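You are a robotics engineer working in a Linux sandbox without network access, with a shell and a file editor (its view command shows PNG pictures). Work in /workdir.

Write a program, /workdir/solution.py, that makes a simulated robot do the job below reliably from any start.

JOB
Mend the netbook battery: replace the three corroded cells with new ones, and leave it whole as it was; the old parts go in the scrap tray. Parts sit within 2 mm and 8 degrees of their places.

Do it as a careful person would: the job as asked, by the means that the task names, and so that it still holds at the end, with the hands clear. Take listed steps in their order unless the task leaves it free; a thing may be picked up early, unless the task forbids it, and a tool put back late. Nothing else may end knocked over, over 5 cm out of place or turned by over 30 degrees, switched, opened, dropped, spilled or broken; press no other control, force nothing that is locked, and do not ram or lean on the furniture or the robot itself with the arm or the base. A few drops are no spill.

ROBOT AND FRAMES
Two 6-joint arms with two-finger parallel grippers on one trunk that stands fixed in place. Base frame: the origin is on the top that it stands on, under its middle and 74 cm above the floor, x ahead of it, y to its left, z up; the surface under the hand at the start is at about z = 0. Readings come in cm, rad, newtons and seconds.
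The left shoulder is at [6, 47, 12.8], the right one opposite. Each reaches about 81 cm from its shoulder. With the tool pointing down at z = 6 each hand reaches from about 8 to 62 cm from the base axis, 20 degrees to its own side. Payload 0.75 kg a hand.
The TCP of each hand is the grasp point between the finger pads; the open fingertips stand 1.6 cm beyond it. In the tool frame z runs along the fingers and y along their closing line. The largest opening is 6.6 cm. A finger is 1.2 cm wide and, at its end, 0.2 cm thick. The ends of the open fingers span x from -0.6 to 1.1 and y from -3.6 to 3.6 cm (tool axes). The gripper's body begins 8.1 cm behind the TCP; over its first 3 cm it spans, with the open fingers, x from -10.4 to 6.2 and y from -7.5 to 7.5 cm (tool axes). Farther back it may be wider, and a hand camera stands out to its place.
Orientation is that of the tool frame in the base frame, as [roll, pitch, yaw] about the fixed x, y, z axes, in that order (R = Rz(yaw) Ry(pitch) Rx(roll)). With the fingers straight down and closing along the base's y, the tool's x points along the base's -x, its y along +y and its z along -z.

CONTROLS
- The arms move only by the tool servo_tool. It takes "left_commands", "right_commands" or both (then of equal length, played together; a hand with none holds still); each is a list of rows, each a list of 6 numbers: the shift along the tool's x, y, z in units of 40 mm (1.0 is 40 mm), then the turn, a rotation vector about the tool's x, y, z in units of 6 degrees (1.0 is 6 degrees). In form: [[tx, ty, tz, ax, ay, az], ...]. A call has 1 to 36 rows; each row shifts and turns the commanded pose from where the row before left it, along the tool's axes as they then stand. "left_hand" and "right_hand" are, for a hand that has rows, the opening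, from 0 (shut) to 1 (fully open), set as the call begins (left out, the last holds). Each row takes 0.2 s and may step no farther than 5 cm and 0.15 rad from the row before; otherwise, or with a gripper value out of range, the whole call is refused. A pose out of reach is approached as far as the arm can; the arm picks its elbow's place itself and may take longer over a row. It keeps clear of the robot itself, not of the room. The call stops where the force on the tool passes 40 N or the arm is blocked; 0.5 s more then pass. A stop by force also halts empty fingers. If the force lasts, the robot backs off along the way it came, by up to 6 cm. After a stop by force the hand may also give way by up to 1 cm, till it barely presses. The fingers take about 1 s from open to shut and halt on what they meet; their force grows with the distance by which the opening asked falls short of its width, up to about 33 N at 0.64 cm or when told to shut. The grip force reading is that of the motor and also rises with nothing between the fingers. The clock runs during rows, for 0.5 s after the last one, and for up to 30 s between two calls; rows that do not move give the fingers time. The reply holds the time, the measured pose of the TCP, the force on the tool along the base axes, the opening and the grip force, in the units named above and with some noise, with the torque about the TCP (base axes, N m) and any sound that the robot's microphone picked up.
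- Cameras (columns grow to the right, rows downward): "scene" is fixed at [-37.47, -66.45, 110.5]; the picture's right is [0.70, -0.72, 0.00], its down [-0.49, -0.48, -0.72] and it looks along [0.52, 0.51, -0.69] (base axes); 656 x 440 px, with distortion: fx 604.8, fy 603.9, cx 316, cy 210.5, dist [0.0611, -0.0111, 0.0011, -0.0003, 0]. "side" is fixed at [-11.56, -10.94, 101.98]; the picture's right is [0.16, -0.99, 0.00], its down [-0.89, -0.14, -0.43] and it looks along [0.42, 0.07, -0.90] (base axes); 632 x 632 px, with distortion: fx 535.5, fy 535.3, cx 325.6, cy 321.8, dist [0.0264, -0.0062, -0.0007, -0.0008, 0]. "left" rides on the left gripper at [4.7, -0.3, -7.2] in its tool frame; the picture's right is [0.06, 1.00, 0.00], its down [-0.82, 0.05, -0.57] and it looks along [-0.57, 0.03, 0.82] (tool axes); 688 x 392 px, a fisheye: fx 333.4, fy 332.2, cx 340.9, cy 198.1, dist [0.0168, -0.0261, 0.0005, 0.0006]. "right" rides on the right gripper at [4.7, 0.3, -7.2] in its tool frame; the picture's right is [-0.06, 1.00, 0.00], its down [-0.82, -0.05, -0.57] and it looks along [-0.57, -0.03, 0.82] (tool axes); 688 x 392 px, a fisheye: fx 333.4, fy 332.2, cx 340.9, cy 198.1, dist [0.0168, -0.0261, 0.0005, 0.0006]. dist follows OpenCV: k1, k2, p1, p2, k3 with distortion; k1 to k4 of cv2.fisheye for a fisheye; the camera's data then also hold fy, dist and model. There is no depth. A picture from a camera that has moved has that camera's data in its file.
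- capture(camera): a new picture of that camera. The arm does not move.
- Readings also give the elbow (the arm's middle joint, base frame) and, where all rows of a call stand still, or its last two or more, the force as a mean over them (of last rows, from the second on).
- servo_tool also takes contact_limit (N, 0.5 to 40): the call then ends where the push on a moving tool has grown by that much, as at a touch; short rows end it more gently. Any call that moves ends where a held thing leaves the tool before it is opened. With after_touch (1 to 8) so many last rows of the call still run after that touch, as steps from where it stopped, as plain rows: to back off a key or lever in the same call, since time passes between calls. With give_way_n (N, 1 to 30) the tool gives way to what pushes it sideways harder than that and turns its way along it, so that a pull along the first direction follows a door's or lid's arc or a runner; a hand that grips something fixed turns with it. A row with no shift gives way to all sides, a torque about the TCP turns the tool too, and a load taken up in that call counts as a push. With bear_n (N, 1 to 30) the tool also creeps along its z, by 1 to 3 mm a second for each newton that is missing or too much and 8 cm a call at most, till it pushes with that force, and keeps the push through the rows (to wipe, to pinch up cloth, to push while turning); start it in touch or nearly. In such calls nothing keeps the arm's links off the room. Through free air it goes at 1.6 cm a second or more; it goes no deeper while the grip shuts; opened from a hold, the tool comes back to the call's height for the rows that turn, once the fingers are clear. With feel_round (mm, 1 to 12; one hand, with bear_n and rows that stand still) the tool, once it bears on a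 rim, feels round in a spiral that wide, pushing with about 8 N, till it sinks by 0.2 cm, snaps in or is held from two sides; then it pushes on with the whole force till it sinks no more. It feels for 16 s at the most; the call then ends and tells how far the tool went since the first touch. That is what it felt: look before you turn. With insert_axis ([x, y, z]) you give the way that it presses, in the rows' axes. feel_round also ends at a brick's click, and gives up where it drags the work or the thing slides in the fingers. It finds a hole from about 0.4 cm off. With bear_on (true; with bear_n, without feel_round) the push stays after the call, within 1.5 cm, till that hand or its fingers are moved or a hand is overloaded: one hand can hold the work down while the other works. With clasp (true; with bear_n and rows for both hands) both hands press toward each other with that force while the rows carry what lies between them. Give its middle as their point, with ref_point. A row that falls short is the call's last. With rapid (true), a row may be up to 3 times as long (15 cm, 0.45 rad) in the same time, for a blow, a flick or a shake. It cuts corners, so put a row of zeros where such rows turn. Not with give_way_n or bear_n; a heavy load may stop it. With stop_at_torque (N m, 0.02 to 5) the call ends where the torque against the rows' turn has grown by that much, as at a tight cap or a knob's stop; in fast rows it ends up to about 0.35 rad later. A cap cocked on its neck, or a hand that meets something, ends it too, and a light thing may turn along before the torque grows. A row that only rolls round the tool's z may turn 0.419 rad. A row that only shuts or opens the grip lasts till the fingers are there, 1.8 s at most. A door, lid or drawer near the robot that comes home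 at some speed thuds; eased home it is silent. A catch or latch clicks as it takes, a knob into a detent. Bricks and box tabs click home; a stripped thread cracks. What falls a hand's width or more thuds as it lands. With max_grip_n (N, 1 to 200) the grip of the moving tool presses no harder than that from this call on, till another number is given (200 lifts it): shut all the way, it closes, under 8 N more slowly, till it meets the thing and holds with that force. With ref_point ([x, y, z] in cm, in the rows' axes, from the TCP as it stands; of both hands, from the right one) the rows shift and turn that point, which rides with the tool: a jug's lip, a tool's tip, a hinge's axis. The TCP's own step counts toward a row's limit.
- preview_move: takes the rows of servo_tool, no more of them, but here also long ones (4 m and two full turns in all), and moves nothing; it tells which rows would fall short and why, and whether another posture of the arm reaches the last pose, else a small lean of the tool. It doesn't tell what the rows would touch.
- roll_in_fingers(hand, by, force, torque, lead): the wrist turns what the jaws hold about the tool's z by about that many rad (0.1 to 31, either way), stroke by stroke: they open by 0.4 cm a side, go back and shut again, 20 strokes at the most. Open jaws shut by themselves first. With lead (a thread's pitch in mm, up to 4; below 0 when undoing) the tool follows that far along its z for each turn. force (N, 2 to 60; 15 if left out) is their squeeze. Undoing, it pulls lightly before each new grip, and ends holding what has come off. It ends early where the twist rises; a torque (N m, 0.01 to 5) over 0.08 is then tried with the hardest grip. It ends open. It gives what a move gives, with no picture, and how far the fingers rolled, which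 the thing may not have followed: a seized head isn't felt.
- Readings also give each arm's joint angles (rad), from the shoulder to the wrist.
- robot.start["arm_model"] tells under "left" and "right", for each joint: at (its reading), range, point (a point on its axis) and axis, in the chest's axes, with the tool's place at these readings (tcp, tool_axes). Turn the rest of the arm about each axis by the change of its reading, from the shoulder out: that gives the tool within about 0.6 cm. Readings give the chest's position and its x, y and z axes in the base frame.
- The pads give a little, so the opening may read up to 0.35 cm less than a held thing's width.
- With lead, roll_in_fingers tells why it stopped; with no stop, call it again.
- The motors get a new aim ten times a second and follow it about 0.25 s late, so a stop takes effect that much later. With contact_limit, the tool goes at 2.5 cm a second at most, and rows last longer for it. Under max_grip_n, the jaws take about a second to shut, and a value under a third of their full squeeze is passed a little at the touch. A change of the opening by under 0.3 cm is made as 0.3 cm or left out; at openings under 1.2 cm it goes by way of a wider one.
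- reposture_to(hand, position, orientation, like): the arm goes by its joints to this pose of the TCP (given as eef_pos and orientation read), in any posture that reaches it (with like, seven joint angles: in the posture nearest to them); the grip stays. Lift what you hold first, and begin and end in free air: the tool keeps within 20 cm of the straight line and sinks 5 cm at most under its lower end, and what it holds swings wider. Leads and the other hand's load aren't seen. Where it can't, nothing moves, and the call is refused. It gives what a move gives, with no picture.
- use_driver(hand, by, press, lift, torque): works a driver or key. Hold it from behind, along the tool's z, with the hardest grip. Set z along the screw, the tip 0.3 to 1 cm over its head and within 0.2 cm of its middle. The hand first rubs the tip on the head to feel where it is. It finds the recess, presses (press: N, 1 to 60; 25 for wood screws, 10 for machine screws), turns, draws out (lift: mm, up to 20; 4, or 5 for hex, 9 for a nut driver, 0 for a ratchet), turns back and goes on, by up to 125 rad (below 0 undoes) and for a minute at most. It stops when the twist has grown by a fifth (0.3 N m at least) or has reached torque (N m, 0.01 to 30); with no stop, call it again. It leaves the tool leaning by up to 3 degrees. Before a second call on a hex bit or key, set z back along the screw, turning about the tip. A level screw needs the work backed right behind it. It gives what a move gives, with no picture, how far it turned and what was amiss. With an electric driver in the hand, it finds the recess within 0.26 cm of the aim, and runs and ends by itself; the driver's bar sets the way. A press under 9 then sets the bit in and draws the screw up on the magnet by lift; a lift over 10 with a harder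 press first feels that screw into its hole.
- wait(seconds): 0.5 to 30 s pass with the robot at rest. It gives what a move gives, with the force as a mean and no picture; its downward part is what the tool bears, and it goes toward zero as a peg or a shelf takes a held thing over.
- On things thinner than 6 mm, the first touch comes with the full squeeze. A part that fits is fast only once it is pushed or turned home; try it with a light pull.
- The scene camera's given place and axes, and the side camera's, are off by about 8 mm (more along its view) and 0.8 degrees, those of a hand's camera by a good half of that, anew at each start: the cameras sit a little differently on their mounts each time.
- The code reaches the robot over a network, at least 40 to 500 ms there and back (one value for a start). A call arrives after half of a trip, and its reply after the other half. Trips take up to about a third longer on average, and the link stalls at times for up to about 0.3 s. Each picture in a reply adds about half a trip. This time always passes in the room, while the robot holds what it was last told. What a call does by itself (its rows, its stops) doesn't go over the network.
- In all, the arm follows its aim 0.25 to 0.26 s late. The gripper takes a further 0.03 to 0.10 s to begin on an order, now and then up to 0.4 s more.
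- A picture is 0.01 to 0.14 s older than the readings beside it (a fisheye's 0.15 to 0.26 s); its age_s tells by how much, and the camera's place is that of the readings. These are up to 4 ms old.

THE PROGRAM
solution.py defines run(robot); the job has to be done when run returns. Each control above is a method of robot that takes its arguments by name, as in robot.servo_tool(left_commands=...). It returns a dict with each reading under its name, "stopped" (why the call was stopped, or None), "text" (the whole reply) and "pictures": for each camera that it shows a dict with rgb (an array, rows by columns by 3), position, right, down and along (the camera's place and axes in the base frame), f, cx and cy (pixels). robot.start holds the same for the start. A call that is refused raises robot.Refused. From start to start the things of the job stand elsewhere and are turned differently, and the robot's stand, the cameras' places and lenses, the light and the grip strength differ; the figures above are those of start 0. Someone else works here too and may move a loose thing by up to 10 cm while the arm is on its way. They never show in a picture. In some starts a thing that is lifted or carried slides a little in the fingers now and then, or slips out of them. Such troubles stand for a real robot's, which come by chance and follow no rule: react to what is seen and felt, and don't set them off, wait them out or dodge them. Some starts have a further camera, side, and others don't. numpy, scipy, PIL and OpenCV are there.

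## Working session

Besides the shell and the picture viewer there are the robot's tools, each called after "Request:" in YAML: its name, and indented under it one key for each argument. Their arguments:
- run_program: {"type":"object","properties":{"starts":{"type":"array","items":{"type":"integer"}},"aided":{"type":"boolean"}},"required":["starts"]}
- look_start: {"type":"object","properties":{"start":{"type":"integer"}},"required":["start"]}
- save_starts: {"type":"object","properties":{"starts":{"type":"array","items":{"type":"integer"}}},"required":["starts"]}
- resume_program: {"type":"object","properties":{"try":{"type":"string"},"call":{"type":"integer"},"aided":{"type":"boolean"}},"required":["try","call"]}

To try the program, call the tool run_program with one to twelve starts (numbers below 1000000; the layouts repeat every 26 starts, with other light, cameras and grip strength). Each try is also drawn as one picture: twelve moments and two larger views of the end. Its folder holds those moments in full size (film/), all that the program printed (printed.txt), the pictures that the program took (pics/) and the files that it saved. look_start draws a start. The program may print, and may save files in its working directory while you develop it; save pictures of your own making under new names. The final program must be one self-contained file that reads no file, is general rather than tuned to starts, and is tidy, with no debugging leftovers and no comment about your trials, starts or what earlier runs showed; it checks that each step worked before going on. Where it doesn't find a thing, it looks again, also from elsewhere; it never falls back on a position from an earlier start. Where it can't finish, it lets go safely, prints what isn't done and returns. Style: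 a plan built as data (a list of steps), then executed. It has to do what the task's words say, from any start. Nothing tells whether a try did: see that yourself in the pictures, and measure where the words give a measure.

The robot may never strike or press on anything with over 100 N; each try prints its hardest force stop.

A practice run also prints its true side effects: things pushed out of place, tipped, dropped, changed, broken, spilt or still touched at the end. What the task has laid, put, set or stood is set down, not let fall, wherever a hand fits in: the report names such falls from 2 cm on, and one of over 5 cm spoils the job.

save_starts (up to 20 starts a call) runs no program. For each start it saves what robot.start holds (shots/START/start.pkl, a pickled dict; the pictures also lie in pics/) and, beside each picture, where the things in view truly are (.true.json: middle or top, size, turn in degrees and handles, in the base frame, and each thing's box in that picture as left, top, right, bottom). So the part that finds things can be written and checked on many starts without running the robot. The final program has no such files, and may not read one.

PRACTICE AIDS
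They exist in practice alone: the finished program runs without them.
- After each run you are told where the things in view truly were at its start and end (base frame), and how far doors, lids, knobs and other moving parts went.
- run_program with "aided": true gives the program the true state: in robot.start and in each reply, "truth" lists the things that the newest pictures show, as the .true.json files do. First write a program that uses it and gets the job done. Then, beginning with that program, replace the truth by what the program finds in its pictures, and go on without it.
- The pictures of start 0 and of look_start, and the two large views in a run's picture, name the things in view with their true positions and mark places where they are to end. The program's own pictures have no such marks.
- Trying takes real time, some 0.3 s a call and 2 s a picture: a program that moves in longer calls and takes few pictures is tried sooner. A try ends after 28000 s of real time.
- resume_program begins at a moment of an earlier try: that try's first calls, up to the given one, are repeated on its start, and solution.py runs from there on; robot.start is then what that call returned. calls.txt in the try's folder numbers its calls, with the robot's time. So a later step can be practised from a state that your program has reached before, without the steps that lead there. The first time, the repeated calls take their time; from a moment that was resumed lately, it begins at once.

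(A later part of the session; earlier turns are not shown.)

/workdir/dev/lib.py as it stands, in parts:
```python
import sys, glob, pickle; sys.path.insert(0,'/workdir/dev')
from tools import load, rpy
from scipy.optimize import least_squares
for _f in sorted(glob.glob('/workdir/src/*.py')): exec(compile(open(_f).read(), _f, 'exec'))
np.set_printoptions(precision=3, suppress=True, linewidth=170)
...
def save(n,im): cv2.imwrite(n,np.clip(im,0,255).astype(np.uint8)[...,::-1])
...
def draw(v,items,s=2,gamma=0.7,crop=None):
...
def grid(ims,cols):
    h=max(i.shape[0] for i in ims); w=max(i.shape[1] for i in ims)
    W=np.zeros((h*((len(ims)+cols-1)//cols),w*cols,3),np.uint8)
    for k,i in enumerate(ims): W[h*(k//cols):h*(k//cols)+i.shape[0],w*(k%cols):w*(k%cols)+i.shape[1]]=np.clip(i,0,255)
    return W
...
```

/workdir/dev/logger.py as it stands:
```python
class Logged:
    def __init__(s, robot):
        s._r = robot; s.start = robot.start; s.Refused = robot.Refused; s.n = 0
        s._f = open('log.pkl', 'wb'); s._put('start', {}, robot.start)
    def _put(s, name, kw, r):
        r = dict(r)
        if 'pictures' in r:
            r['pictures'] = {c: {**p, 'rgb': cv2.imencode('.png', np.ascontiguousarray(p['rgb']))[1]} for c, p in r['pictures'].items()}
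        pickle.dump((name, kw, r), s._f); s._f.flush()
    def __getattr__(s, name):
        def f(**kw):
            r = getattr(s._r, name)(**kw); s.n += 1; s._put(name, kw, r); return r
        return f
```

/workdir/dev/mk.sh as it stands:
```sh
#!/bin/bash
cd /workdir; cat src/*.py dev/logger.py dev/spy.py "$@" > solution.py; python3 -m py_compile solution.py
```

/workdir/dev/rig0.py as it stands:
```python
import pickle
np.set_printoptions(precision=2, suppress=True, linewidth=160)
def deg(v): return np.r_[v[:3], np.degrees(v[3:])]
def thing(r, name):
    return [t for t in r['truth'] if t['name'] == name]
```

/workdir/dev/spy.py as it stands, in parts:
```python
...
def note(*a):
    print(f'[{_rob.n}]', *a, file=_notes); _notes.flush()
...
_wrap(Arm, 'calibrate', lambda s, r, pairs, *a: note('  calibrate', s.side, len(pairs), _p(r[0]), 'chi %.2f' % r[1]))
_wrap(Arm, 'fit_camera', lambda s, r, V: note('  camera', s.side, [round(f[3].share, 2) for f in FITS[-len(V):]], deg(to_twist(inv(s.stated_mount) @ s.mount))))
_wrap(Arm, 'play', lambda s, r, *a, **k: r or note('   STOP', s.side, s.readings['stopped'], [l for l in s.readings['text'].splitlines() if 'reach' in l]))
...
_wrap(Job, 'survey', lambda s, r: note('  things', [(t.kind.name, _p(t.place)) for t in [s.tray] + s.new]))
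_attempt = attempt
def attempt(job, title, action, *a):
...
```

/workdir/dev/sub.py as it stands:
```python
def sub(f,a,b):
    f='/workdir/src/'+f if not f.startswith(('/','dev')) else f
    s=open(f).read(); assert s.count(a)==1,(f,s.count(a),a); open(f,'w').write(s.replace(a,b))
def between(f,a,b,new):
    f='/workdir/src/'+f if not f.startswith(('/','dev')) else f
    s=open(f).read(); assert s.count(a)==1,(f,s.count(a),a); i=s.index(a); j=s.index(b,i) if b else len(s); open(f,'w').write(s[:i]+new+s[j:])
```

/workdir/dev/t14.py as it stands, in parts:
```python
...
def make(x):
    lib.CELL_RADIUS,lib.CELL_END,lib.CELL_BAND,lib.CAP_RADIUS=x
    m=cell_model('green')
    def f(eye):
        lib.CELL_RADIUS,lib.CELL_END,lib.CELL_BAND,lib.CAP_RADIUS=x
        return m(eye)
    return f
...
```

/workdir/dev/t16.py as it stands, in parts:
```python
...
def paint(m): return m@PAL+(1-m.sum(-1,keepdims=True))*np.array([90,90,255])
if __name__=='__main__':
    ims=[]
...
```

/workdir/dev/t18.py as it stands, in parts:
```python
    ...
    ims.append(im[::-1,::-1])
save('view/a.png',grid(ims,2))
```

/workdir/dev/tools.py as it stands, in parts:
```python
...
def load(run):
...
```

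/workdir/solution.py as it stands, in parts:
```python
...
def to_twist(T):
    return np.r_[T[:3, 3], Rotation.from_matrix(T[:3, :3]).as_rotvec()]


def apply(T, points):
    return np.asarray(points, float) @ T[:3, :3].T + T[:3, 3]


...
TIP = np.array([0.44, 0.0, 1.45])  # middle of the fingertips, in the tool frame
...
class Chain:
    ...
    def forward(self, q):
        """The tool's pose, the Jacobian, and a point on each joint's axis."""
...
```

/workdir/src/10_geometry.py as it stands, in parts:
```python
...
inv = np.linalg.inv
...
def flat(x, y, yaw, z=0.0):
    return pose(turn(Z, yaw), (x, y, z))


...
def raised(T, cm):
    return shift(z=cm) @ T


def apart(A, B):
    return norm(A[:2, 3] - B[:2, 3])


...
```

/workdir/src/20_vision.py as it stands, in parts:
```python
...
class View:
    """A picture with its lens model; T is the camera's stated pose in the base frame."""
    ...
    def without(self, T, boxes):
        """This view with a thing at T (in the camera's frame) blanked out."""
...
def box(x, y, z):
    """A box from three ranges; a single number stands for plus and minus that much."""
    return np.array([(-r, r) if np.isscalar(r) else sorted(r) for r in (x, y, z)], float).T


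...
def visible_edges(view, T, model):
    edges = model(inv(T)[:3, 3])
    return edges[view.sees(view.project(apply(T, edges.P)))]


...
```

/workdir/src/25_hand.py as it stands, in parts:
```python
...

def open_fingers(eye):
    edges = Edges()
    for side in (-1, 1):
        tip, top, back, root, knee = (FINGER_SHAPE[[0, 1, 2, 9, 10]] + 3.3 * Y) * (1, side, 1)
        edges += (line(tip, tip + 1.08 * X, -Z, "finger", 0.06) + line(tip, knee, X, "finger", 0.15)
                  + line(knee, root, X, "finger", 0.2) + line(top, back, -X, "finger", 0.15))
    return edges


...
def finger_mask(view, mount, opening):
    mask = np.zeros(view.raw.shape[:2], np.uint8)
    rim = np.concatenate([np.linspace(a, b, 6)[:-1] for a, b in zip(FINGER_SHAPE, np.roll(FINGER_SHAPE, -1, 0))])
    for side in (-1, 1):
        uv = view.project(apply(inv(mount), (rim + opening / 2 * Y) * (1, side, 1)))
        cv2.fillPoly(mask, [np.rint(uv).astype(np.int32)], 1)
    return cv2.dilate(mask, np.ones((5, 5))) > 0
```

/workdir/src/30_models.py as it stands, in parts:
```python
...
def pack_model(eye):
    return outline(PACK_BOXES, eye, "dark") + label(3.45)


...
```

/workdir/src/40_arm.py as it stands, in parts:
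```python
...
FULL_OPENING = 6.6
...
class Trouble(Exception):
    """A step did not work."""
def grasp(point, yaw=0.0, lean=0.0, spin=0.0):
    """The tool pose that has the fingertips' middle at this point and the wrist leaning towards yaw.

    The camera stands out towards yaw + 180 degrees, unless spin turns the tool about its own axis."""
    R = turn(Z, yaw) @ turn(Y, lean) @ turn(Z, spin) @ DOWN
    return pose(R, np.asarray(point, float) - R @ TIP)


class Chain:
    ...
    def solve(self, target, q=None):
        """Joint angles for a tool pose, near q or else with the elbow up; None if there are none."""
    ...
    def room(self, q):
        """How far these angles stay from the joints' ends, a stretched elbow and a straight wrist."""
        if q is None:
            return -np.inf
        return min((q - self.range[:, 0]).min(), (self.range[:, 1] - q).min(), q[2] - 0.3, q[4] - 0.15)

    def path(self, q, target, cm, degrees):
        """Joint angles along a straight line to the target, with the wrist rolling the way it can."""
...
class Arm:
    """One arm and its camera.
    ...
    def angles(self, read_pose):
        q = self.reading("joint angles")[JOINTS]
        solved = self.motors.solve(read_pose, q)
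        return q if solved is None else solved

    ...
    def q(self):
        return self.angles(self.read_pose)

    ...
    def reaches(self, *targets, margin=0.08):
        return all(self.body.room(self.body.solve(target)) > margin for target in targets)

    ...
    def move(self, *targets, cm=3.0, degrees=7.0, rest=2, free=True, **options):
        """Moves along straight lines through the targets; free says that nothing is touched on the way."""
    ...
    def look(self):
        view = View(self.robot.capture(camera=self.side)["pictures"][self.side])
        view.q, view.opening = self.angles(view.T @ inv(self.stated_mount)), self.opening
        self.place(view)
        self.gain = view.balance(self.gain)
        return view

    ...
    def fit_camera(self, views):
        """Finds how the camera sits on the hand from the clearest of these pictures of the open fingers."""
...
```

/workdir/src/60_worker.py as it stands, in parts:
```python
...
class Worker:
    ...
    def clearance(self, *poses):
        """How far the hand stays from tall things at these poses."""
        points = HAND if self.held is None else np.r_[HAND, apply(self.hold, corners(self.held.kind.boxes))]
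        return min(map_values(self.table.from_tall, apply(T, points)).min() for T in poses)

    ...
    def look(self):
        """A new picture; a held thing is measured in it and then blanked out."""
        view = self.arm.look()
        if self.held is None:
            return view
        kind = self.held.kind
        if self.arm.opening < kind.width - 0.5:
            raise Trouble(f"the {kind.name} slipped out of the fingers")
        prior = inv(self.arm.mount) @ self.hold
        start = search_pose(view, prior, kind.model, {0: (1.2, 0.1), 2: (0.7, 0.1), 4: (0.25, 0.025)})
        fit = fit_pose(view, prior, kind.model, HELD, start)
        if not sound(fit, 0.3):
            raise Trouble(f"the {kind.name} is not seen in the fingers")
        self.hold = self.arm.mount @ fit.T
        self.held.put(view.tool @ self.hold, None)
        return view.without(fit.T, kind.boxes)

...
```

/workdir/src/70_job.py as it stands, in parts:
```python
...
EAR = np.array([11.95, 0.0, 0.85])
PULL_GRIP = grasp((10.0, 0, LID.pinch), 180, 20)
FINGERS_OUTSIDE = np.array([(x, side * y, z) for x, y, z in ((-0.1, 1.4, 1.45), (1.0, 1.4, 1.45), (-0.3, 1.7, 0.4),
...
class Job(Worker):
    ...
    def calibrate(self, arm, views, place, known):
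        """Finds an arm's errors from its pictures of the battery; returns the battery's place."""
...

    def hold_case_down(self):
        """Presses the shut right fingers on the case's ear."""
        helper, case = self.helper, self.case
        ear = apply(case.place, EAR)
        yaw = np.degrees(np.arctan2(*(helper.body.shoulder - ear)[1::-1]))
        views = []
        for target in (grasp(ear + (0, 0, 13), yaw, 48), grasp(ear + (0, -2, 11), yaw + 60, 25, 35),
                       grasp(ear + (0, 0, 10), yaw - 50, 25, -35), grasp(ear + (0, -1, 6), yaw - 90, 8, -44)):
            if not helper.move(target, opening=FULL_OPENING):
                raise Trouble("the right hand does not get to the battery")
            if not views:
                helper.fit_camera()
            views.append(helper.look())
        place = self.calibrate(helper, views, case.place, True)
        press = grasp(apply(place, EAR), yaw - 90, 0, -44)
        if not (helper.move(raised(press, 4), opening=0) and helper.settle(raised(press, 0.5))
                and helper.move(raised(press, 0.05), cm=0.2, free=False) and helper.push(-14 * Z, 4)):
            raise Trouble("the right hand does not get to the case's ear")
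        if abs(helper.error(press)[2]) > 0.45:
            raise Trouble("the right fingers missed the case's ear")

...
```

```bash
cd /workdir; cat > dev/t19.py <<'E'
from lib import *
L=load('runs/014_start0'); rd=dict(L[0][2]); H=Arm(None,rd,'right'); v=View(rd['pictures']['right']); v.hidden=finger_mask(v,H.mount,6.6)
C=[((0,0,0),a,t,s) for s in (90,-90) for t in (44,38) for a in (15,5,-5,-15)]+[((0,0,13),-35,45,-35),((3,0,12),-10,42,-20),((3,0,12),10,48,-45),((3,0,12),-20,50,40),((3,0,12),0,50,50),((3,0,7),5,44,70),((3,0,7),10,44,90)]
for c in C:
    out=[]
    for cc in [(20.6,18),(25.6,18),(35.6,18),(25.6,28),(35.6,28),(12,10)]:
        P=flat(*cc,-90); t=P@grasp(EAR+c[0],*c[1:]); q=H.body.solve(t); T=inv(t@H.mount)@P
        out.append('%5.2f'%H.body.room(q)+(' %4.1f'%q[3] if q is not None else '     '))
    print(str(c).ljust(28),' | '.join(out),' v%.2f'%(len(visible_edges(v,T,pack_model))/len(pack_model(inv(T)[:3,3]))))
E
python3 dev/t19.py
```

```text
((0, 0, 0), 15, 44, 90)       0.38  1.1 |  0.47  1.1 |  0.46  0.9 |  0.36  0.8 |  0.09  0.7 |  0.24  1.6  v0.71
((0, 0, 0), 5, 44, 90)        0.21  1.2 |  0.30  1.1 |  0.50  0.9 |  0.38  0.7 |  0.22  0.7 |  0.10  2.0  v0.91
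((0, 0, 0), -5, 44, 90)       0.04  1.2 |  0.13  1.1 |  0.32  0.9 |  0.24  0.5 |  0.29  0.6 | -0.30 -0.4  v0.97
((0, 0, 0), -15, 44, 90)     -0.11  0.4 | -0.03  0.9 |  0.16  0.9 |  0.16  0.1 |  0.33  0.4 |  0.03 -2.4  v0.68
((0, 0, 0), 15, 38, 90)       0.40  0.8 |  0.50  0.8 |  0.45  0.7 |  0.33  0.6 |  -inf      |  0.21  1.2  v0.70
((0, 0, 0), 5, 38, 90)        0.26  0.8 |  0.35  0.8 |  0.51  0.7 |  0.39  0.5 |  0.15  0.5 |  0.06  1.2  v0.89
((0, 0, 0), -5, 38, 90)       0.13  0.6 |  0.21  0.7 |  0.40  0.6 |  0.40  0.3 |  0.23  0.4 | -0.08  0.8  v0.97
((0, 0, 0), -15, 38, 90)      0.06  0.1 |  0.11  0.3 |  0.28  0.5 |  0.34  0.1 |  0.27  0.2 | -0.04 -1.1  v0.72
((0, 0, 0), 15, 44, -90)     -0.00  1.2 | -0.03  1.1 | -0.07  0.9 |  0.27  0.8 |  0.14  0.7 |  0.23  1.7  v0.84
((0, 0, 0), 5, 44, -90)      -0.08  1.2 | -0.06  1.1 |  0.03  1.0 |  0.36  0.7 |  0.24  0.7 |  0.09  2.0  v0.97
((0, 0, 0), -5, 44, -90)      0.02  1.3 |  0.09  1.2 |  0.17  1.0 |  0.23  0.5 |  0.30  0.6 | -0.29 -0.3  v0.90
((0, 0, 0), -15, 44, -90)    -0.12 -0.1 | -0.04  0.8 |  0.14  0.8 |  0.15  0.1 |  0.32  0.3 |  0.04 -2.3  v0.69
((0, 0, 0), 15, 38, -90)      0.14  0.9 |  0.11  0.8 |  0.11  0.7 |  0.35  0.6 |  0.06  0.5 | -0.05  1.2  v0.90
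((0, 0, 0), 5, 38, -90)       0.24  0.8 |  0.30  0.8 |  0.27  0.7 |  0.40  0.5 |  0.19  0.5 |  0.04  1.2  v0.97
((0, 0, 0), -5, 38, -90)      0.12  0.6 |  0.20  0.6 |  0.39  0.6 |  0.39  0.3 |  0.25  0.4 | -0.10  0.6  v0.88
((0, 0, 0), -15, 38, -90)     0.06 -0.0 |  0.11  0.3 |  0.27  0.5 |  0.34  0.1 |  0.28  0.2 | -0.02 -1.1  v0.68
((0, 0, 13), -35, 45, -35)    0.40 -0.7 |  0.35 -0.5 |  0.33 -0.2 |  0.55 -0.4 |  0.48 -0.2 |  0.48 -0.9  v0.97
((3, 0, 12), -10, 42, -20)   -0.08  0.3 |  0.14  0.4 |  0.39  0.5 | -0.05  0.2 |  0.09  0.3 |  0.17 -0.1  v0.63
((3, 0, 12), 10, 48, -45)     0.42  1.0 |  0.52  1.0 |  0.53  0.9 |  0.21  0.8 |  0.22  0.7 |  0.27  1.0  v0.50
((3, 0, 12), -20, 50, 40)     0.02 -0.4 |  0.03  0.2 |  0.18  0.7 |  0.18 -0.1 |  0.29  0.3 |  0.13 -1.1  v0.49
((3, 0, 12), 0, 50, 50)       0.23  1.0 |  0.34  1.0 |  0.53  0.9 |  0.37  0.7 |  0.55  0.7 |  0.07  1.0  v0.68
((3, 0, 7), 5, 44, 70)        0.30  0.9 |  0.39  0.9 |  0.59  0.8 |  0.46  0.7 |  0.42  0.6 |  0.13  1.1  v0.90
((3, 0, 7), 10, 44, 90)       0.38  1.0 |  0.48  0.9 |  0.67  0.8 |  0.54  0.7 |  0.38  0.7 |  0.22  1.1  v1.00
```

```bash
cd /workdir; python3 - <<'E'
import sys; sys.path.insert(0,'/workdir/dev')
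from sub import *
between('70_job.py','    def hold_case_down','        if not (helper.move(raised(press, 4)','''    def hold_case_down(self):
        """Calibrates the right arm on the battery, then presses its shut fingers on the case's ear."""
        helper, case = self.helper, self.case

        def merit(target):
            room = min(helper.body.room(helper.body.solve(raised(case.place @ target, z))) for z in (0, 6))
            return 12 * min(room, 0.25) + min(self.clearance(case.place @ target), 2.0)

        press = max(EAR_PRESSES, key=merit)
        views = []
        for viewpoint in HELPER_VIEWS + [raised(press, 6)]:
            if helper.reaches(case.place @ viewpoint):
                if not helper.move(case.place @ viewpoint, opening=FULL_OPENING):
                    raise Trouble("the right hand does not get to the battery")
                views.append(helper.look())
        if not views:
            raise Trouble("the battery is out of the right hand's reach")
        helper.fit_camera(views)
        press = self.calibrate(helper, views, case.place, True) @ press
''')
sub('70_job.py','''PULL_GRIP =''','''EAR_PRESSES = [grasp(EAR, yaw, lean, spin) for lean in (44, 39) for yaw in (0, 8, -8, 16, -16, -24) for spin in (90, -90)]
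HELPER_VIEWS = [grasp((12, 0, 14), -35, 45, -35), grasp((12, 0, 13), 8, 48, -45), grasp((13, 0, 12), 0, 50, 55)]
PULL_GRIP =''')
E
dev/mk.sh
cat > dev/n.sh <<'E'
#!/bin/bash
# usage: n.sh run [grep -v pattern] [from line]
cd /workdir; grep -v -E "${2:-XXXX}" runs/$1/notes.txt | tail -n +${3:-1} | sed -E 's/ +/ /g; s/\[ /[/g; s/0\././g' | cut -c1-220
E
chmod +x dev/n.sh
```

```text
(no output)
```

Request:
run_program:
  starts: [0]
  aided: true

```text
start 0: the program ran to its end; ended at 108 s after 56 calls; force stops 0; side effects: none; picture: runs/015_start0/film.png
truly, at the start (base frame, cm): green cell middle [36.2, 26.8, 0.9], turned 53.0 degrees; green cell middle [17.1, 20.0, 0.9], turned -59.0 degrees; green cell middle [17.7, 31.1, 0.9], turned -153.0 degrees; battery lid middle [25.6, 18.0, 2.2], turned -90.0 degrees; scrap tray top [25.5, -5.8, 0.4], turned -118.0 degrees; cell rest middle [27.6, 41.5, 0.7], turned -90.0 degrees; battery case middle [25.6, 18.0, 1.4], turned -90.0 degrees; battery leaflet middle [56.0, 8.8, 13.3], turned -94.0 degrees
truly, at the end (base frame, cm): green cell middle [36.2, 26.8, 0.9], turned 53.0 degrees; green cell middle [17.1, 20.0, 0.9], turned -59.0 degrees; green cell middle [17.7, 31.1, 0.9], turned -153.0 degrees; battery lid middle [25.6, 18.0, 2.2], turned -90.0 degrees; scrap tray top [25.5, -5.8, 0.4], turned -118.0 degrees; battery case middle [25.6, 18.0, 1.4], turned -90.0 degrees; scrap tray middle [25.5, -5.8, 1.2], turned -118.0 degrees; battery leaflet middle [56.0, 8.8, 13.3], turned -94.0 degrees; cell rest middle [27.6, 41.5, 0.7], turned -90.0 degrees
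take the lid off: the battery is not where it was
Not done: take the lid off; lift the board out; put corroded cell 1 in the scrap tray; put corroded cell 2 in the scrap tray; put corroded cell 3 in the scrap tray; read the pole marks; lay new cell 1 in, red end to plus; lay new cell 2 in, red end to plus; lay new cell 3 in, red end to plus; put the board back; put the lid on; press the lid till it clicks; take the hands away
```

```bash
cd /workdir; cat >> dev/spy.py <<'E'
_print = print
def print(*a, **k):
    if 'file' in k: return _print(*a, **k)
    _print(' '.join(map(str, a))[:75])
E
cat > dev/rp.py <<'E'
"""Offline replay of a logged run with the current src: from rp import *; replay('015_start0'); show([...])"""
import sys, glob, os; sys.path.insert(0,'/workdir/dev')
from tools import load
from lib import draw as _d, grid, save
import lib
class End(Exception): pass
class Fake:
    class Refused(Exception): pass
    def __init__(s, L, upto): s.L=L; s.n=0; s.start=L[0][2]; s.upto=upto
    def __getattr__(s, name):
        def f(**kw):
            if s.n+1>=len(s.L) or s.n>=s.upto: raise End('log ends')
            n,k,r=s.L[s.n+1]
            if n!=name: raise End(f'diverged at {s.n+1}: {name} vs {n}')
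            s.n+=1; return r
        return f
def replay(run, upto=10**9, own=True):
    """own: use the solution.py stored with the run; otherwise current src"""
    G={}; L=load('/workdir/runs/'+run)
    src=open(f'/workdir/runs/{run}/solution.py').read() if own else ''.join(open(f).read() for f in sorted(glob.glob('/workdir/src/*.py'))+['/workdir/dev/logger.py','/workdir/dev/spy.py'])
    exec(compile(src,'sol','exec'),G)
    try: G['run'](Fake(L,upto),False)
    except End as e: print(e)
    G['L']=L
    return G
def show(G, calls, name='view/a.png', s=1.0, cols=2, crop=None, last=9):
    ims=[]
    for c in calls:
        F=[f for f in G['FITS'] if f[0]==c][-last:]
        import cv2
        im=lib.draw(F[-1][1] if len(F)==1 else F[0][1],[],s,crop=None)
        for _,v,model,f in F:
            im2=lib.draw(v,[(f.T,model)],s); base=lib.draw(v,[],s); m=(im2!=base).any(-1); im[m]=im2[m]
        if crop: im=im[int(crop[1]*s):int(crop[3]*s),int(crop[0]*s):int(crop[2]*s)].copy()
        cv2.putText(im,str(c)+' '+' '.join('%.2f'%f[3].share for f in F),(4,14),0,0.5,(255,255,0),1); ims.append(im)
    save(name,grid(ims,min(cols,len(ims))))
if __name__=='__main__':
    calls=[int(a) for a in sys.argv[2].split(',')]
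    G=replay(sys.argv[1],max(calls)); s=float(sys.argv[3]) if len(sys.argv)>3 else 1.0
    crop=[int(a) for a in sys.argv[4].split(',')] if len(sys.argv)>4 else None
    show(G,calls,s=s,crop=crop,cols=int(sys.argv[5]) if len(sys.argv)>5 else 2)
E
dev/n.sh 015_start0
```

```text
[0] STEP look over the table t 0
[15] camera left [np.float64(.5), np.float64(.72), np.float64(.78), np.float64(.5), np.float64(.98), np.float64(.98), np.float64(.98)] [.14 .08 .09 -.18 -.21 .11]
[23] calibrate left 9 (26.23 18.48 .00 y-89.1 p.0) chi .92
[23] STEP take the lid off t 40
[25] refit battery OK (26.22 18.52 -.04 y-89.1 p.0) sh 1.00 iv .91 n 310 sd [.02 .02 .03] d [-.04 -.01 -.04 -.02 .02 -. ]
[35] camera right [np.float64(.81), np.float64(.75), np.float64(.5), np.float64(.85)] [-.58 -.34 1.27 -.06 -.37 -.17]
[35] calibrate right 4 (26.10 18.44 -.04 y-89.5 p.0) chi .61
[41] settle r z 1.31 [.03 .01 .27 -.09 .02 -.17] [1.5 3. 1.3]
[43] push r -14.0 tip [26.16 6.53 .9 ] [.6 2.4 15.8] True
[45] refit battery OK (26.24 18.46 .01 y-89.1 p.0) sh .63 iv .65 n 168 sd [.02 .02 .04] d [.06 .02 .05 -.01 -.07 -.03]
[50] settle l z 3.86 [.01 -.1 .14 .3 .68 .01] [-3.5 5.4 .9]
[51] refit battery FAIL (26.24 18.46 .01 y-89.1 p.0) sh .58 iv .52 n 129 sd [.02 .02 .04] d [-.01 -.02 -. -.08 -.04 .03]
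[51] TROUBLE the battery is not where it was ['take_lid_off:1346', 'close_on:1119']
[52] grip (5.199999999999999,) 5.2
```

```bash
cd /workdir; sed -i 's/\[round(f\[3\].share, 2) for f in FITS\[-len(V):\]\]/np.array([f[3].share for f in FITS[-len(V):]])/' dev/spy.py; python3 dev/rp.py 015_start0 45,51,35,31 1.0
```

```text
take the lid off: the battery is not where it was
log endsTraceback (most recent call last):
  File "/workdir/dev/rp.py", line 41, in <module>
    show(G,calls,s=s,crop=crop,cols=int(sys.argv[5]) if len(sys.argv)>5 else 2)
    ~~~~^^^^^^^^^^^^^^^^^^^^^^^^^^^^^^^^^^^^^^^^^^^^^^^^^^^^^^^^^^^^^^^^^^^^^^^
  File "/workdir/dev/rp.py", line 31, in show
    im=lib.draw(F[-1][1] if len(F)==1 else F[0][1],[],s,crop=None)
                                           ~^^^
IndexError: list index out of range
```

View /workdir/view/a.png

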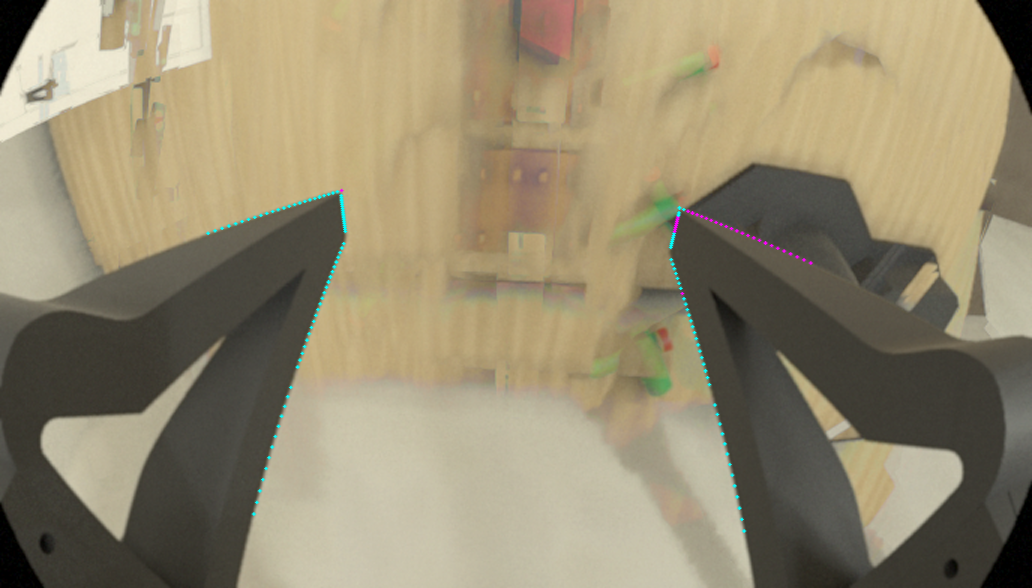

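```bash
cd /workdir; rm view/a.png; python3 dev/rp.py 015_start0 45,51 1.0
```

```text
take the lid off: the battery is not where it was
log ends
```

View /workdir/view/a.png

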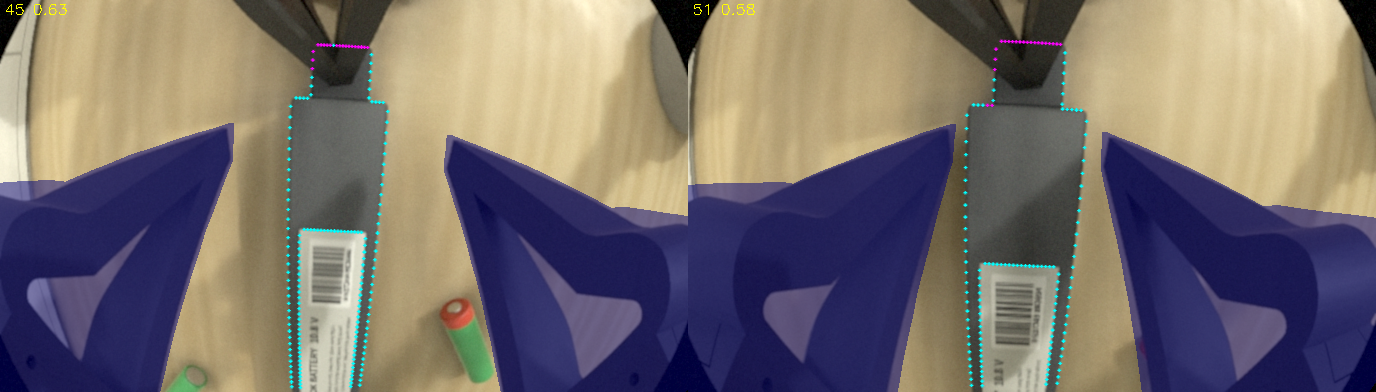

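```bash
cd /workdir; python3 - <<'E'
import sys; sys.path.insert(0,'/workdir/dev')
from sub import *
sub('60_worker.py','''        view = self.arm.look()
        if self.held is None:''','''        view = self.arm.look()
        if apart(self.helper.pose, view.tool) < 12:
            view = view.without(inv(view.T) @ self.helper.pose, SHUT_FINGERS)
        if self.held is None:''')
sub('25_hand.py','''

def open_fingers''','''SHUT_FINGERS = [box((-0.3, 1.2), 0.5, (0.4, 1.5)), box((-0.9, 1.9), 1.3, (-3, 0.4))]


def open_fingers''')
sub('dev/spy.py','''_attempt = attempt''','''_play = Arm.play
def play(s, aims, *a, **k):
    import inspect
    caller = inspect.stack(0)[1]
    if caller.function != 'settle' or not NUDGES: return _play(s, aims, *a, **k)
    L = caller.frame.f_locals; q = s.q; old = s.angles(s.aim); r = _play(s, aims, *a, **k)
    want = np.linalg.solve(L['J'][[0, 1, 5], 3:], L['error'])
    note('     nudge want', want * 1e3, 'daim', (L['aimed'] - old)[3:] * 1e3, 'got', (s.q - q) * 1e3, 'lag', (L['aimed'] - s.q)[3:] * 1e3, 'b', s.lag[3:, 0] * 1e3, 'f', s.lag[3:, 1] * 1e3)
    return r
NUDGES = True
Arm.play = play
_attempt = attempt''')
E
dev/mk.sh; python3 - <<'E'
import sys; sys.path.insert(0,'/workdir/dev')
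from rp import *
G=replay('015_start0',51,own=False)
E
grep -E "nudge|settle|refit" /tmp/notes.txt | sed -E 's/ +/ /g; s/\[ /[/g'
```

```text
log ends
[25] refit battery OK (26.22 18.52 -0.04 y-89.1 p0.0) sh 1.00 iv 0.91 n 310 sd [0.02 0.02 0.03] d [-0.04 -0.01 -0.04 -0.02 0.02 -0. ]
[38] nudge want [-4.66 6.43 9.82] daim [-16.51 15.77 22.46] got [0.8 0.92 5.65 -6.19 7.2 15.94] lag [27.45 8.88 -21.89] b [28.34 5.8 -18.74] f [3.46 5.49 4.25]
[39] nudge want [17.41 -9. -26.06] daim [20.73 -15.93 -20. ] got [-0.95 0.41 -0.26 21.29 -3.86 -25.81] lag [26.88 -3.19 -16.08] b [28.34 5.8 -18.74] f [3.46 5.49 4.25]
[40] nudge want [-0.19 -2.82 -2.64] daim [0. -2.82 -8.27] got [-1.03 0.58 0.63 1.75 -2.72 -2.71] lag [25.13 -3.28 -21.63] b [28.34 5.8 -18.74] f [3.46 5.49 4.25]
[41] nudge want [4.72 1.34 -5.62] daim [10.36 14.26 -5.7 ] got [0.7 0.31 3.52 13.43 -2.42 -19.77] lag [22.05 13.4 -7.56] b [28.34 5.8 -18.74] f [3.46 5.49 4.25]
[41] settle r z 1.31 [0.03 0.01 0.27 -0.09 0.02 -0.17] [1.5 3. 1.3]
[45] refit battery OK (26.24 18.46 0.01 y-89.1 p0.0) sh 1.00 iv 0.56 n 161 sd [0.02 0.02 0.04] d [0.06 0.02 0.04 -0.01 -0.05 -0.03]
[47] nudge want [4.43 -9.54 -9.25] daim [4.43 -9.54 -9.25] got [-0.49 0.5 0.36 1.76 -5.29 -5.83] lag [17.61 -5.75 -11.73] b [11.03 5.78 -4.52] f [2.67 4.17 2.78]
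[48] nudge want [4.56 -4.87 -5.28] daim [4.56 -4.87 -5.28] got [-0.91 1.12 2.66 9.9 -15.01 -16.14] lag [12.27 4.39 -0.88] b [11.03 5.78 -4.52] f [2.67 4.17 2.78]
[49] nudge want [-0.5 5.39 5.71] daim [0. 9.7 5.71] got [0.3 -0.95 2.41 -7.42 6.11 14.37] lag [19.69 7.98 -9.54] b [11.03 5.78 -4.52] f [2.67 4.17 2.78]
[50] nudge want [7.34 -4.78 -9.51] daim [7.34 -9.9 -9.51] got [-2.03 -0.01 0.43 9.07 -0.6 -11.99] lag [17.95 -1.33 -7.05] b [11.03 5.78 -4.52] f [2.67 4.17 2.78]
[50] settle l z 3.86 [0.01 -0.1 0.13 0.3 0.68 0.01] [-3.5 5.4 0.9]
[51] refit battery OK (26.21 18.48 0.01 y-89.1 p0.0) sh 0.93 iv 0.43 n 123 sd [0.02 0.02 0.04] d [-0.01 -0.02 -0. -0.02 -0.03 0.05]
```

```bash
cd /workdir; cat > dev/e12.py <<'E'
def run(robot):
    robot = Logged(robot); rd = dict(robot.start); A = Arm(robot, rd, 'left'); f = open('notes.txt', 'w')
    A.move(grasp((28, 22, 12), 90)); A.move(grasp((26, 18, 7), 90)); A.move(grasp((26, 18, 6), 90), cm=1)
    def seq(name, n, make, **k):
        print(name, file=f)
        for i in range(n):
            q = A.q; p = apply(A.pose, TIP); A.play(make(), **k)
            print('  ', np.round((A.q - q) * 1e3, 1), np.round((apply(A.pose, TIP) - p) * 10, 2), file=f)
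    def joint(j, d, rows=2):
        a = A.angles(A.aim); a[j] += d; return [A.motors.forward(a)[0]] * rows
    seq('zero', 4, lambda: [A.aim] * 2)
    seq('tiny', 5, lambda: joint(5, 1e-4))
    seq('j5 3mrad', 6, lambda: joint(5, 3e-3))
    seq('j4 3mrad', 8, lambda: joint(4, 3e-3))
    seq('j4 -3mrad', 8, lambda: joint(4, -3e-3))
    seq('j0 1mrad', 8, lambda: joint(0, 1e-3))
    seq('j3 3mrad rows 6', 6, lambda: joint(3, 3e-3, 6))
    def ramp(j, d, n):
        a = A.angles(A.aim); return [A.motors.forward(a + np.eye(6)[j] * d * (i + 1) / n)[0] for i in range(n)]
    seq('j3 -3mrad ramp 6', 8, lambda: ramp(3, -3e-3, 6))
    seq('zero', 3, lambda: [A.aim] * 2)
    f.close()
E
cat src/*.py dev/logger.py dev/rig0.py dev/e12.py > solution.py
```

```text
(no output)
```

Request:
run_program:
  starts: [0]
  aided: true

```text
start 0: the program ran to its end; ended at 84 s after 59 calls; force stops 0; side effects: none; picture: runs/016_start0/film.png
truly, at the start (base frame, cm): green cell middle [36.2, 26.8, 0.9], turned 53.0 degrees; green cell middle [17.1, 20.0, 0.9], turned -59.0 degrees; green cell middle [17.7, 31.1, 0.9], turned -153.0 degrees; battery lid middle [25.6, 18.0, 2.2], turned -90.0 degrees; scrap tray top [25.5, -5.8, 0.4], turned -118.0 degrees; cell rest middle [27.6, 41.5, 0.7], turned -90.0 degrees; battery case middle [25.6, 18.0, 1.4], turned -90.0 degrees; battery leaflet middle [56.0, 8.8, 13.3], turned -94.0 degrees
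truly, at the end (base frame, cm): green cell middle [36.2, 26.8, 0.9], turned 53.0 degrees; green cell middle [17.1, 20.0, 0.9], turned -59.0 degrees; green cell middle [17.7, 31.1, 0.9], turned -153.0 degrees; battery lid middle [25.6, 18.0, 2.2], turned -90.0 degrees; scrap tray top [25.5, -5.8, 0.4], turned -118.0 degrees; battery case middle [25.6, 18.0, 1.4], turned -90.0 degrees; cell rest middle [27.6, 41.5, 0.7], turned -90.0 degrees; scrap tray middle [25.5, -5.8, 1.2], turned -118.0 degrees; battery leaflet middle [56.0, 8.8, 13.3], turned -94.0 degrees
```

```bash
cd /workdir; dev/n.sh 016_start0
```

```text
zero
 [-1. .3 .3 1.9 .5 -2. ] [-.13 .2 -.2 ]
 [.7 .9 -.4 -1.3 1.2 1.4] [-.1 .13 -.21]
 [-.1 -.2 1.4 . -1.2 -.1] [-.1 .2 -.3]
 [.2 .2 .6 -. -.7 .2] [-.1 -. -.2]
tiny
 [.1 -.1 .9 -. -.8 .1] [-.1 .1 -.2]
 [-.5 .2 .2 1.1 .4 -1. ] [-.12 .1 -.1 ]
 [. . . . . .] [. . .]
 [.5 .9 -.8 -1.3 1.5 1.1] [-. .13 -.11]
 [-.1 .8 2.3 . -3.2 -1.1] [-.1 .2 -.9]
j5 3mrad
 [-.9 .7 -.9 1.9 1.4 -.9] [-.02 . -. ]
 [.7 1.1 -1.1 -1.3 1.6 6.3] [.02 .03 -.11]
 [-.2 -.1 .5 . -.4 -.2] [-. .1 -.1]
 [-.2 -.1 .5 -. -.4 -.2] [. .1 -.1]
 [.1 1. -.5 . -.4 8.1] [.14 -.2 -.2 ]
 [.3 .5 -.6 -.6 1. .6] [-. .01 -. ]
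j4 3mrad
 [-. .2 .2 . -.3 -. ] [. -. -.1]
 [-.2 -.1 .5 -. -.4 -.2] [. .1 -.1]
 [.1 -.2 .7 . -.5 .1] [-.1 .1 -.1]
 [-.2 .6 -.3 .8 11.1 2.5] [-1.39 1.83 -.14]
 [-. .2 .2 . -.3 -. ] [-. . -.1]
 [-.2 -.2 .3 -. -.1 -.2] [. .1 . ]
 [.1 -.2 .7 . -.5 .1] [-.1 .1 -.1]
 [-.3 1.3 -1.5 -.5 13.3 . ] [-1.2 2.06 -.04]
j4 -3mrad
 [.2 .2 -.3 . .1 .2] [-. -.1 . ]
 [-3.1 -.6 .8 5.6 -3.9 -7.9] [.36 -.49 .03]
 [-.4 .1 .3 -. -.3 -.4] [.1 .1 -.1]
 [-.2 .7 -.7 -1.4 -1.6 .3] [1.7 -1.82 -.07]
 [.1 -.2 .7 . -.5 .1] [-.1 .1 -.1]
 [-. .2 .2 -. -.3 -. ] [. . -.1]
 [. -.2 -.2 . .3 . ] [-. -. .1]
 [.9 -.4 .1 -3.3 -7.8 11.5] [1.24 -1.17 .12]
j0 1mrad
 [-.5 -.6 1.1 .6 -1.4 .2] [. .09 -.1 ]
 [.2 1.3 -1.7 -.6 1.3 -.5] [.2 -.18 -. ]
 [.5 -.2 .6 -1. -1. .9] [.01 . -.1 ]
 [3.2 -1.4 2.2 .3 -3.1 -1. ] [-1. -.63 -.09]
 [.3 .5 -.6 -.6 1. .6] [-. .01 -. ]
 [-.3 -.5 .6 .6 -1. -.6] [. -.01 . ]
 [.4 .2 .1 -.6 .5 .7] [-.1 .11 -.1 ]
 [.2 -. .4 -. -.4 .2] [-.1 . -.1]
j3 3mrad rows 6
 [1.4 .3 2.7 5.7 -3.2 -8.4] [-1.49 -.64 -.79]
 [.2 . .4 . -.4 .2] [-.1 -. -.1]
 [.4 -.1 -.3 . .3 .4] [-.1 -.1 .1]
 [-1. .3 -1.1 6.3 7. -2.1] [-1.31 .43 .19]
 [.1 .5 -1. -. .6 -.9] [.1 -.2 .1]
 [.9 .1 -.5 5.2 .9 4.4] [-1.03 -.73 .11]
j3 -3mrad ramp 6
 [-.5 -.7 1. 1.3 -1.9 .8] [.01 -.13 .01]
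 [.7 .4 -1. -1.9 -.6 -.3] [.32 -.3 .1 ]
 [. -.3 -.4 -.6 -2.1 -2.7] [.42 -.43 .21]
 [-.6 1. -1.7 .9 1.3 -3.1] [.18 -.2 .1 ]
 [1.9 1. -1. -11.5 .4 11.6] [1.33 .69 -.13]
 [-.1 .6 -1.2 -. .6 -.1] [.2 -.2 .1]
 [.1 1. -.5 . -.4 .1] [.1 -.2 -.2]
 [.3 -.5 -.1 -.3 -.8 -1.6] [.11 -.21 .2 ]
zero
 [-.1 .4 -.5 -. .1 -.1] [.1 -.1 . ]
 [-.2 .2 -.2 -. .1 -.2] [.1 . . ]
 [-.1 .4 -.5 -. .1 -.1] [.1 -.1 -. ]
```

```bash
cd /workdir; cat > dev/e12.py <<'E'
def run(robot):
    robot = Logged(robot); rd = dict(robot.start); A = Arm(robot, rd, 'left'); f = open('notes.txt', 'w')
    rng = np.random.default_rng(0); F = lambda a: A.motors.forward(a)[0]
    A.move(grasp((28, 22, 12), 90)); A.move(grasp((30, 18, 8), 90)); A.move(grasp((30, 18, 7), 90), cm=1)
    a0 = A.angles(A.aim)
    for name, D, pre, n in [('small', [6, -10, -10, 15, 20, 20], 2, 1), ('big', [12, -20, -20, 30, 35, 35], 2, 1), ('big2', [12, -20, -20, 30, 35, 35], 1, 2), ('up', [0, -25, -25, 0, 50, 0], 2, 1), ('huge', [30, -40, -40, 60, 70, 70], 2, 3)]:
        E = []; D = np.array(D) * 1e-3
        for i in range(9):
            a = a0 + rng.normal(size=6) * [1, 1, 1, 2, 2, 2] * 1e-3
            A.play([F(a + D)] * pre + [F(a + D * (1 - (k + 1) / n)) for k in range(n)] + [F(a)])
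            E.append(np.r_[(apply(A.read_pose, TIP) - apply(F(a), TIP)) * 10, np.degrees(to_twist(A.read_pose @ inv(F(a)))[3:])])
        E = np.array(E); print(name, 'first', E[0] - E[1:].mean(0), 'mean', E[1:].mean(0), 'sd', E[1:].std(0), file=f)
    for j, d in ((1, 0.006), (1, -0.006)):
        for i in range(8):
            p = apply(A.pose, TIP); a = A.angles(A.aim); a[j] += d; A.play([F(a)] * 2)
            print('j', j, (apply(A.pose, TIP) - p) * 10, file=f)
    f.close()
E
cat src/*.py dev/logger.py dev/rig0.py dev/e12.py > solution.py
```

```text
(no output)
```

Request:
run_program:
  starts: [0,3]
  aided: true

```text
start 0: the program ran to its end; ended at 100 s after 64 calls; force stops 0; side effects: none; picture: runs/017_start0/film.png
truly, at the start (base frame, cm): green cell middle [36.2, 26.8, 0.9], turned 53.0 degrees; green cell middle [17.1, 20.0, 0.9], turned -59.0 degrees; green cell middle [17.7, 31.1, 0.9], turned -153.0 degrees; battery lid middle [25.6, 18.0, 2.2], turned -90.0 degrees; scrap tray top [25.5, -5.8, 0.4], turned -118.0 degrees; cell rest middle [27.6, 41.5, 0.7], turned -90.0 degrees; battery case middle [25.6, 18.0, 1.4], turned -90.0 degrees; battery leaflet middle [56.0, 8.8, 13.3], turned -94.0 degrees
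truly, at the end (base frame, cm): green cell middle [36.2, 26.8, 0.9], turned 53.0 degrees; green cell middle [17.1, 20.0, 0.9], turned -59.0 degrees; green cell middle [17.7, 31.1, 0.9], turned -153.0 degrees; battery lid middle [25.6, 18.0, 2.2], turned -90.0 degrees; scrap tray top [25.5, -5.8, 0.4], turned -118.0 degrees; battery case middle [25.6, 18.0, 1.4], turned -90.0 degrees; cell rest middle [27.6, 41.5, 0.7], turned -90.0 degrees; scrap tray middle [25.5, -5.8, 1.2], turned -118.0 degrees; battery leaflet middle [56.0, 8.8, 13.3], turned -94.0 degrees

start 3: the program ran to its end; ended at 93 s after 64 calls; force stops 0; side effects: none; picture: runs/017_start3/film.png
truly, at the start (base frame, cm): green cell middle [46.9, 29.2, 0.9], turned -38.0 degrees; green cell middle [41.7, 18.3, 0.9], turned 72.0 degrees; green cell middle [45.9, 39.7, 0.9], turned -109.0 degrees; battery lid middle [35.6, 23.0, 2.2], turned -90.0 degrees; scrap tray top [28.4, -4.4, 0.4], turned -110.0 degrees; cell rest middle [37.6, 46.5, 0.7], turned -90.0 degrees; battery case middle [35.6, 23.0, 1.4], turned -90.0 degrees; battery leaflet middle [63.6, 22.0, 13.3], turned -83.0 degrees
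truly, at the end (base frame, cm): green cell middle [46.9, 29.2, 0.9], turned -38.0 degrees; green cell middle [41.7, 18.3, 0.9], turned 72.0 degrees; green cell middle [45.9, 39.7, 0.9], turned -109.0 degrees; battery lid middle [35.6, 23.0, 2.2], turned -90.0 degrees; scrap tray top [28.4, -4.4, 0.4], turned -110.0 degrees; battery case middle [35.6, 23.0, 1.4], turned -90.0 degrees; scrap tray middle [28.4, -4.4, 1.2], turned -110.0 degrees; cell rest middle [37.6, 46.5, 0.7], turned -90.0 degrees; battery leaflet middle [63.6, 22.0, 13.3], turned -83.0 degrees
```

```bash
cd /workdir; dev/n.sh 017_start0; dev/n.sh 017_start3
```

```text
small first [-1.42 -.26 -1.29 -.05 -.01 -.18] mean [.99 -.76 2.96 .06 -.31 .03] sd [.69 .59 .37 .07 .08 .11]
big first [.23 -.64 1.24 -.13 -.08 .08] mean [.56 -1.57 1.48 .05 -.35 .12] sd [.81 1.68 1.23 .14 .13 .1 ]
big2 first [1.35 1.1 .14 -.22 .03 -.23] mean [.5 -1.55 .9 .16 -.28 .02] sd [.31 .99 1.07 .12 .2 .14]
up first [-.3 -.2 .6 -.11 -.04 .04] mean [2.22 -.64 2.66 -.05 -.46 -.07] sd [.68 .42 .72 .12 .1 .11]
huge first [.61 -.9 .1 .05 -.19 -.03] mean [.19 -.63 2.41 -.14 -.37 .05] sd [.67 .83 .9 .11 .13 .06]
j 1 [.7 1.16 -3.65]
j 1 [-.15 .47 -2.32]
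j 1 [-.37 .27 -2.32]
j 1 [-.33 .36 -1.42]
j 1 [-.24 .54 -2.01]
j 1 [-.52 .53 -3.63]
j 1 [.1 -.21 -.8 ]
j 1 [-.24 .6 -2.53]
j 1 [-.76 .64 -.31]
j 1 [-.11 .23 .19]
j 1 [.19 -.23 .11]
j 1 [.86 -.56 .21]
j 1 [-.62 -.34 1.61]
j 1 [-.04 -.26 2.71]
j 1 [.2 .19 .9 ]
j 1 [.69 -.69 3.02]
small first [.53 -1.16 .45 -.24 -.22 .17] mean [.01 -.17 1.48 .35 -.11 .12] sd [.61 .34 .29 .1 .1 .09]
big first [-.22 .19 -1.11 -.11 .07 -.2 ] mean [1.56 -1.15 2.8 -.04 -.22 .22] sd [.7 .52 .75 .14 .1 .12]
big2 first [.57 -.46 .21 -.17 -.07 .16] mean [1.25 -.64 2.4 .05 -.19 .08] sd [.66 .62 .45 .1 .13 .12]
up first [.3 .37 1.1 -.04 .01 .09] mean [2.44 -.14 3.62 -.08 -.52 -.12] sd [.78 .35 .33 .12 .09 .08]
huge first [-.57 .25 -.51 .07 -.13 .03] mean [1.3 -.71 4.18 -.12 -.38 .15] sd [.7 .59 .43 .09 .11 .15]
j 1 [-.2 .19 -2.4 ]
j 1 [-.29 1.99 -3.76]
j 1 [-.24 .36 -1.32]
j 1 [-.71 1.03 -3.74]
j 1 [.41 -.8 -1.4 ]
j 1 [-.59 1. -3.13]
j 1 [-.92 .93 -3.03]
j 1 [.2 -.19 -1.1 ]
j 1 [.1 -. -. ]
j 1 [-. -.1 .1]
j 1 [-.1 -.24 .11]
j 1 [-.33 .31 .5 ]
j 1 [.24 -.47 2.32]
j 1 [.39 -.44 2.41]
j 1 [.34 -.26 2.01]
j 1 [.26 -.17 2.42]
```

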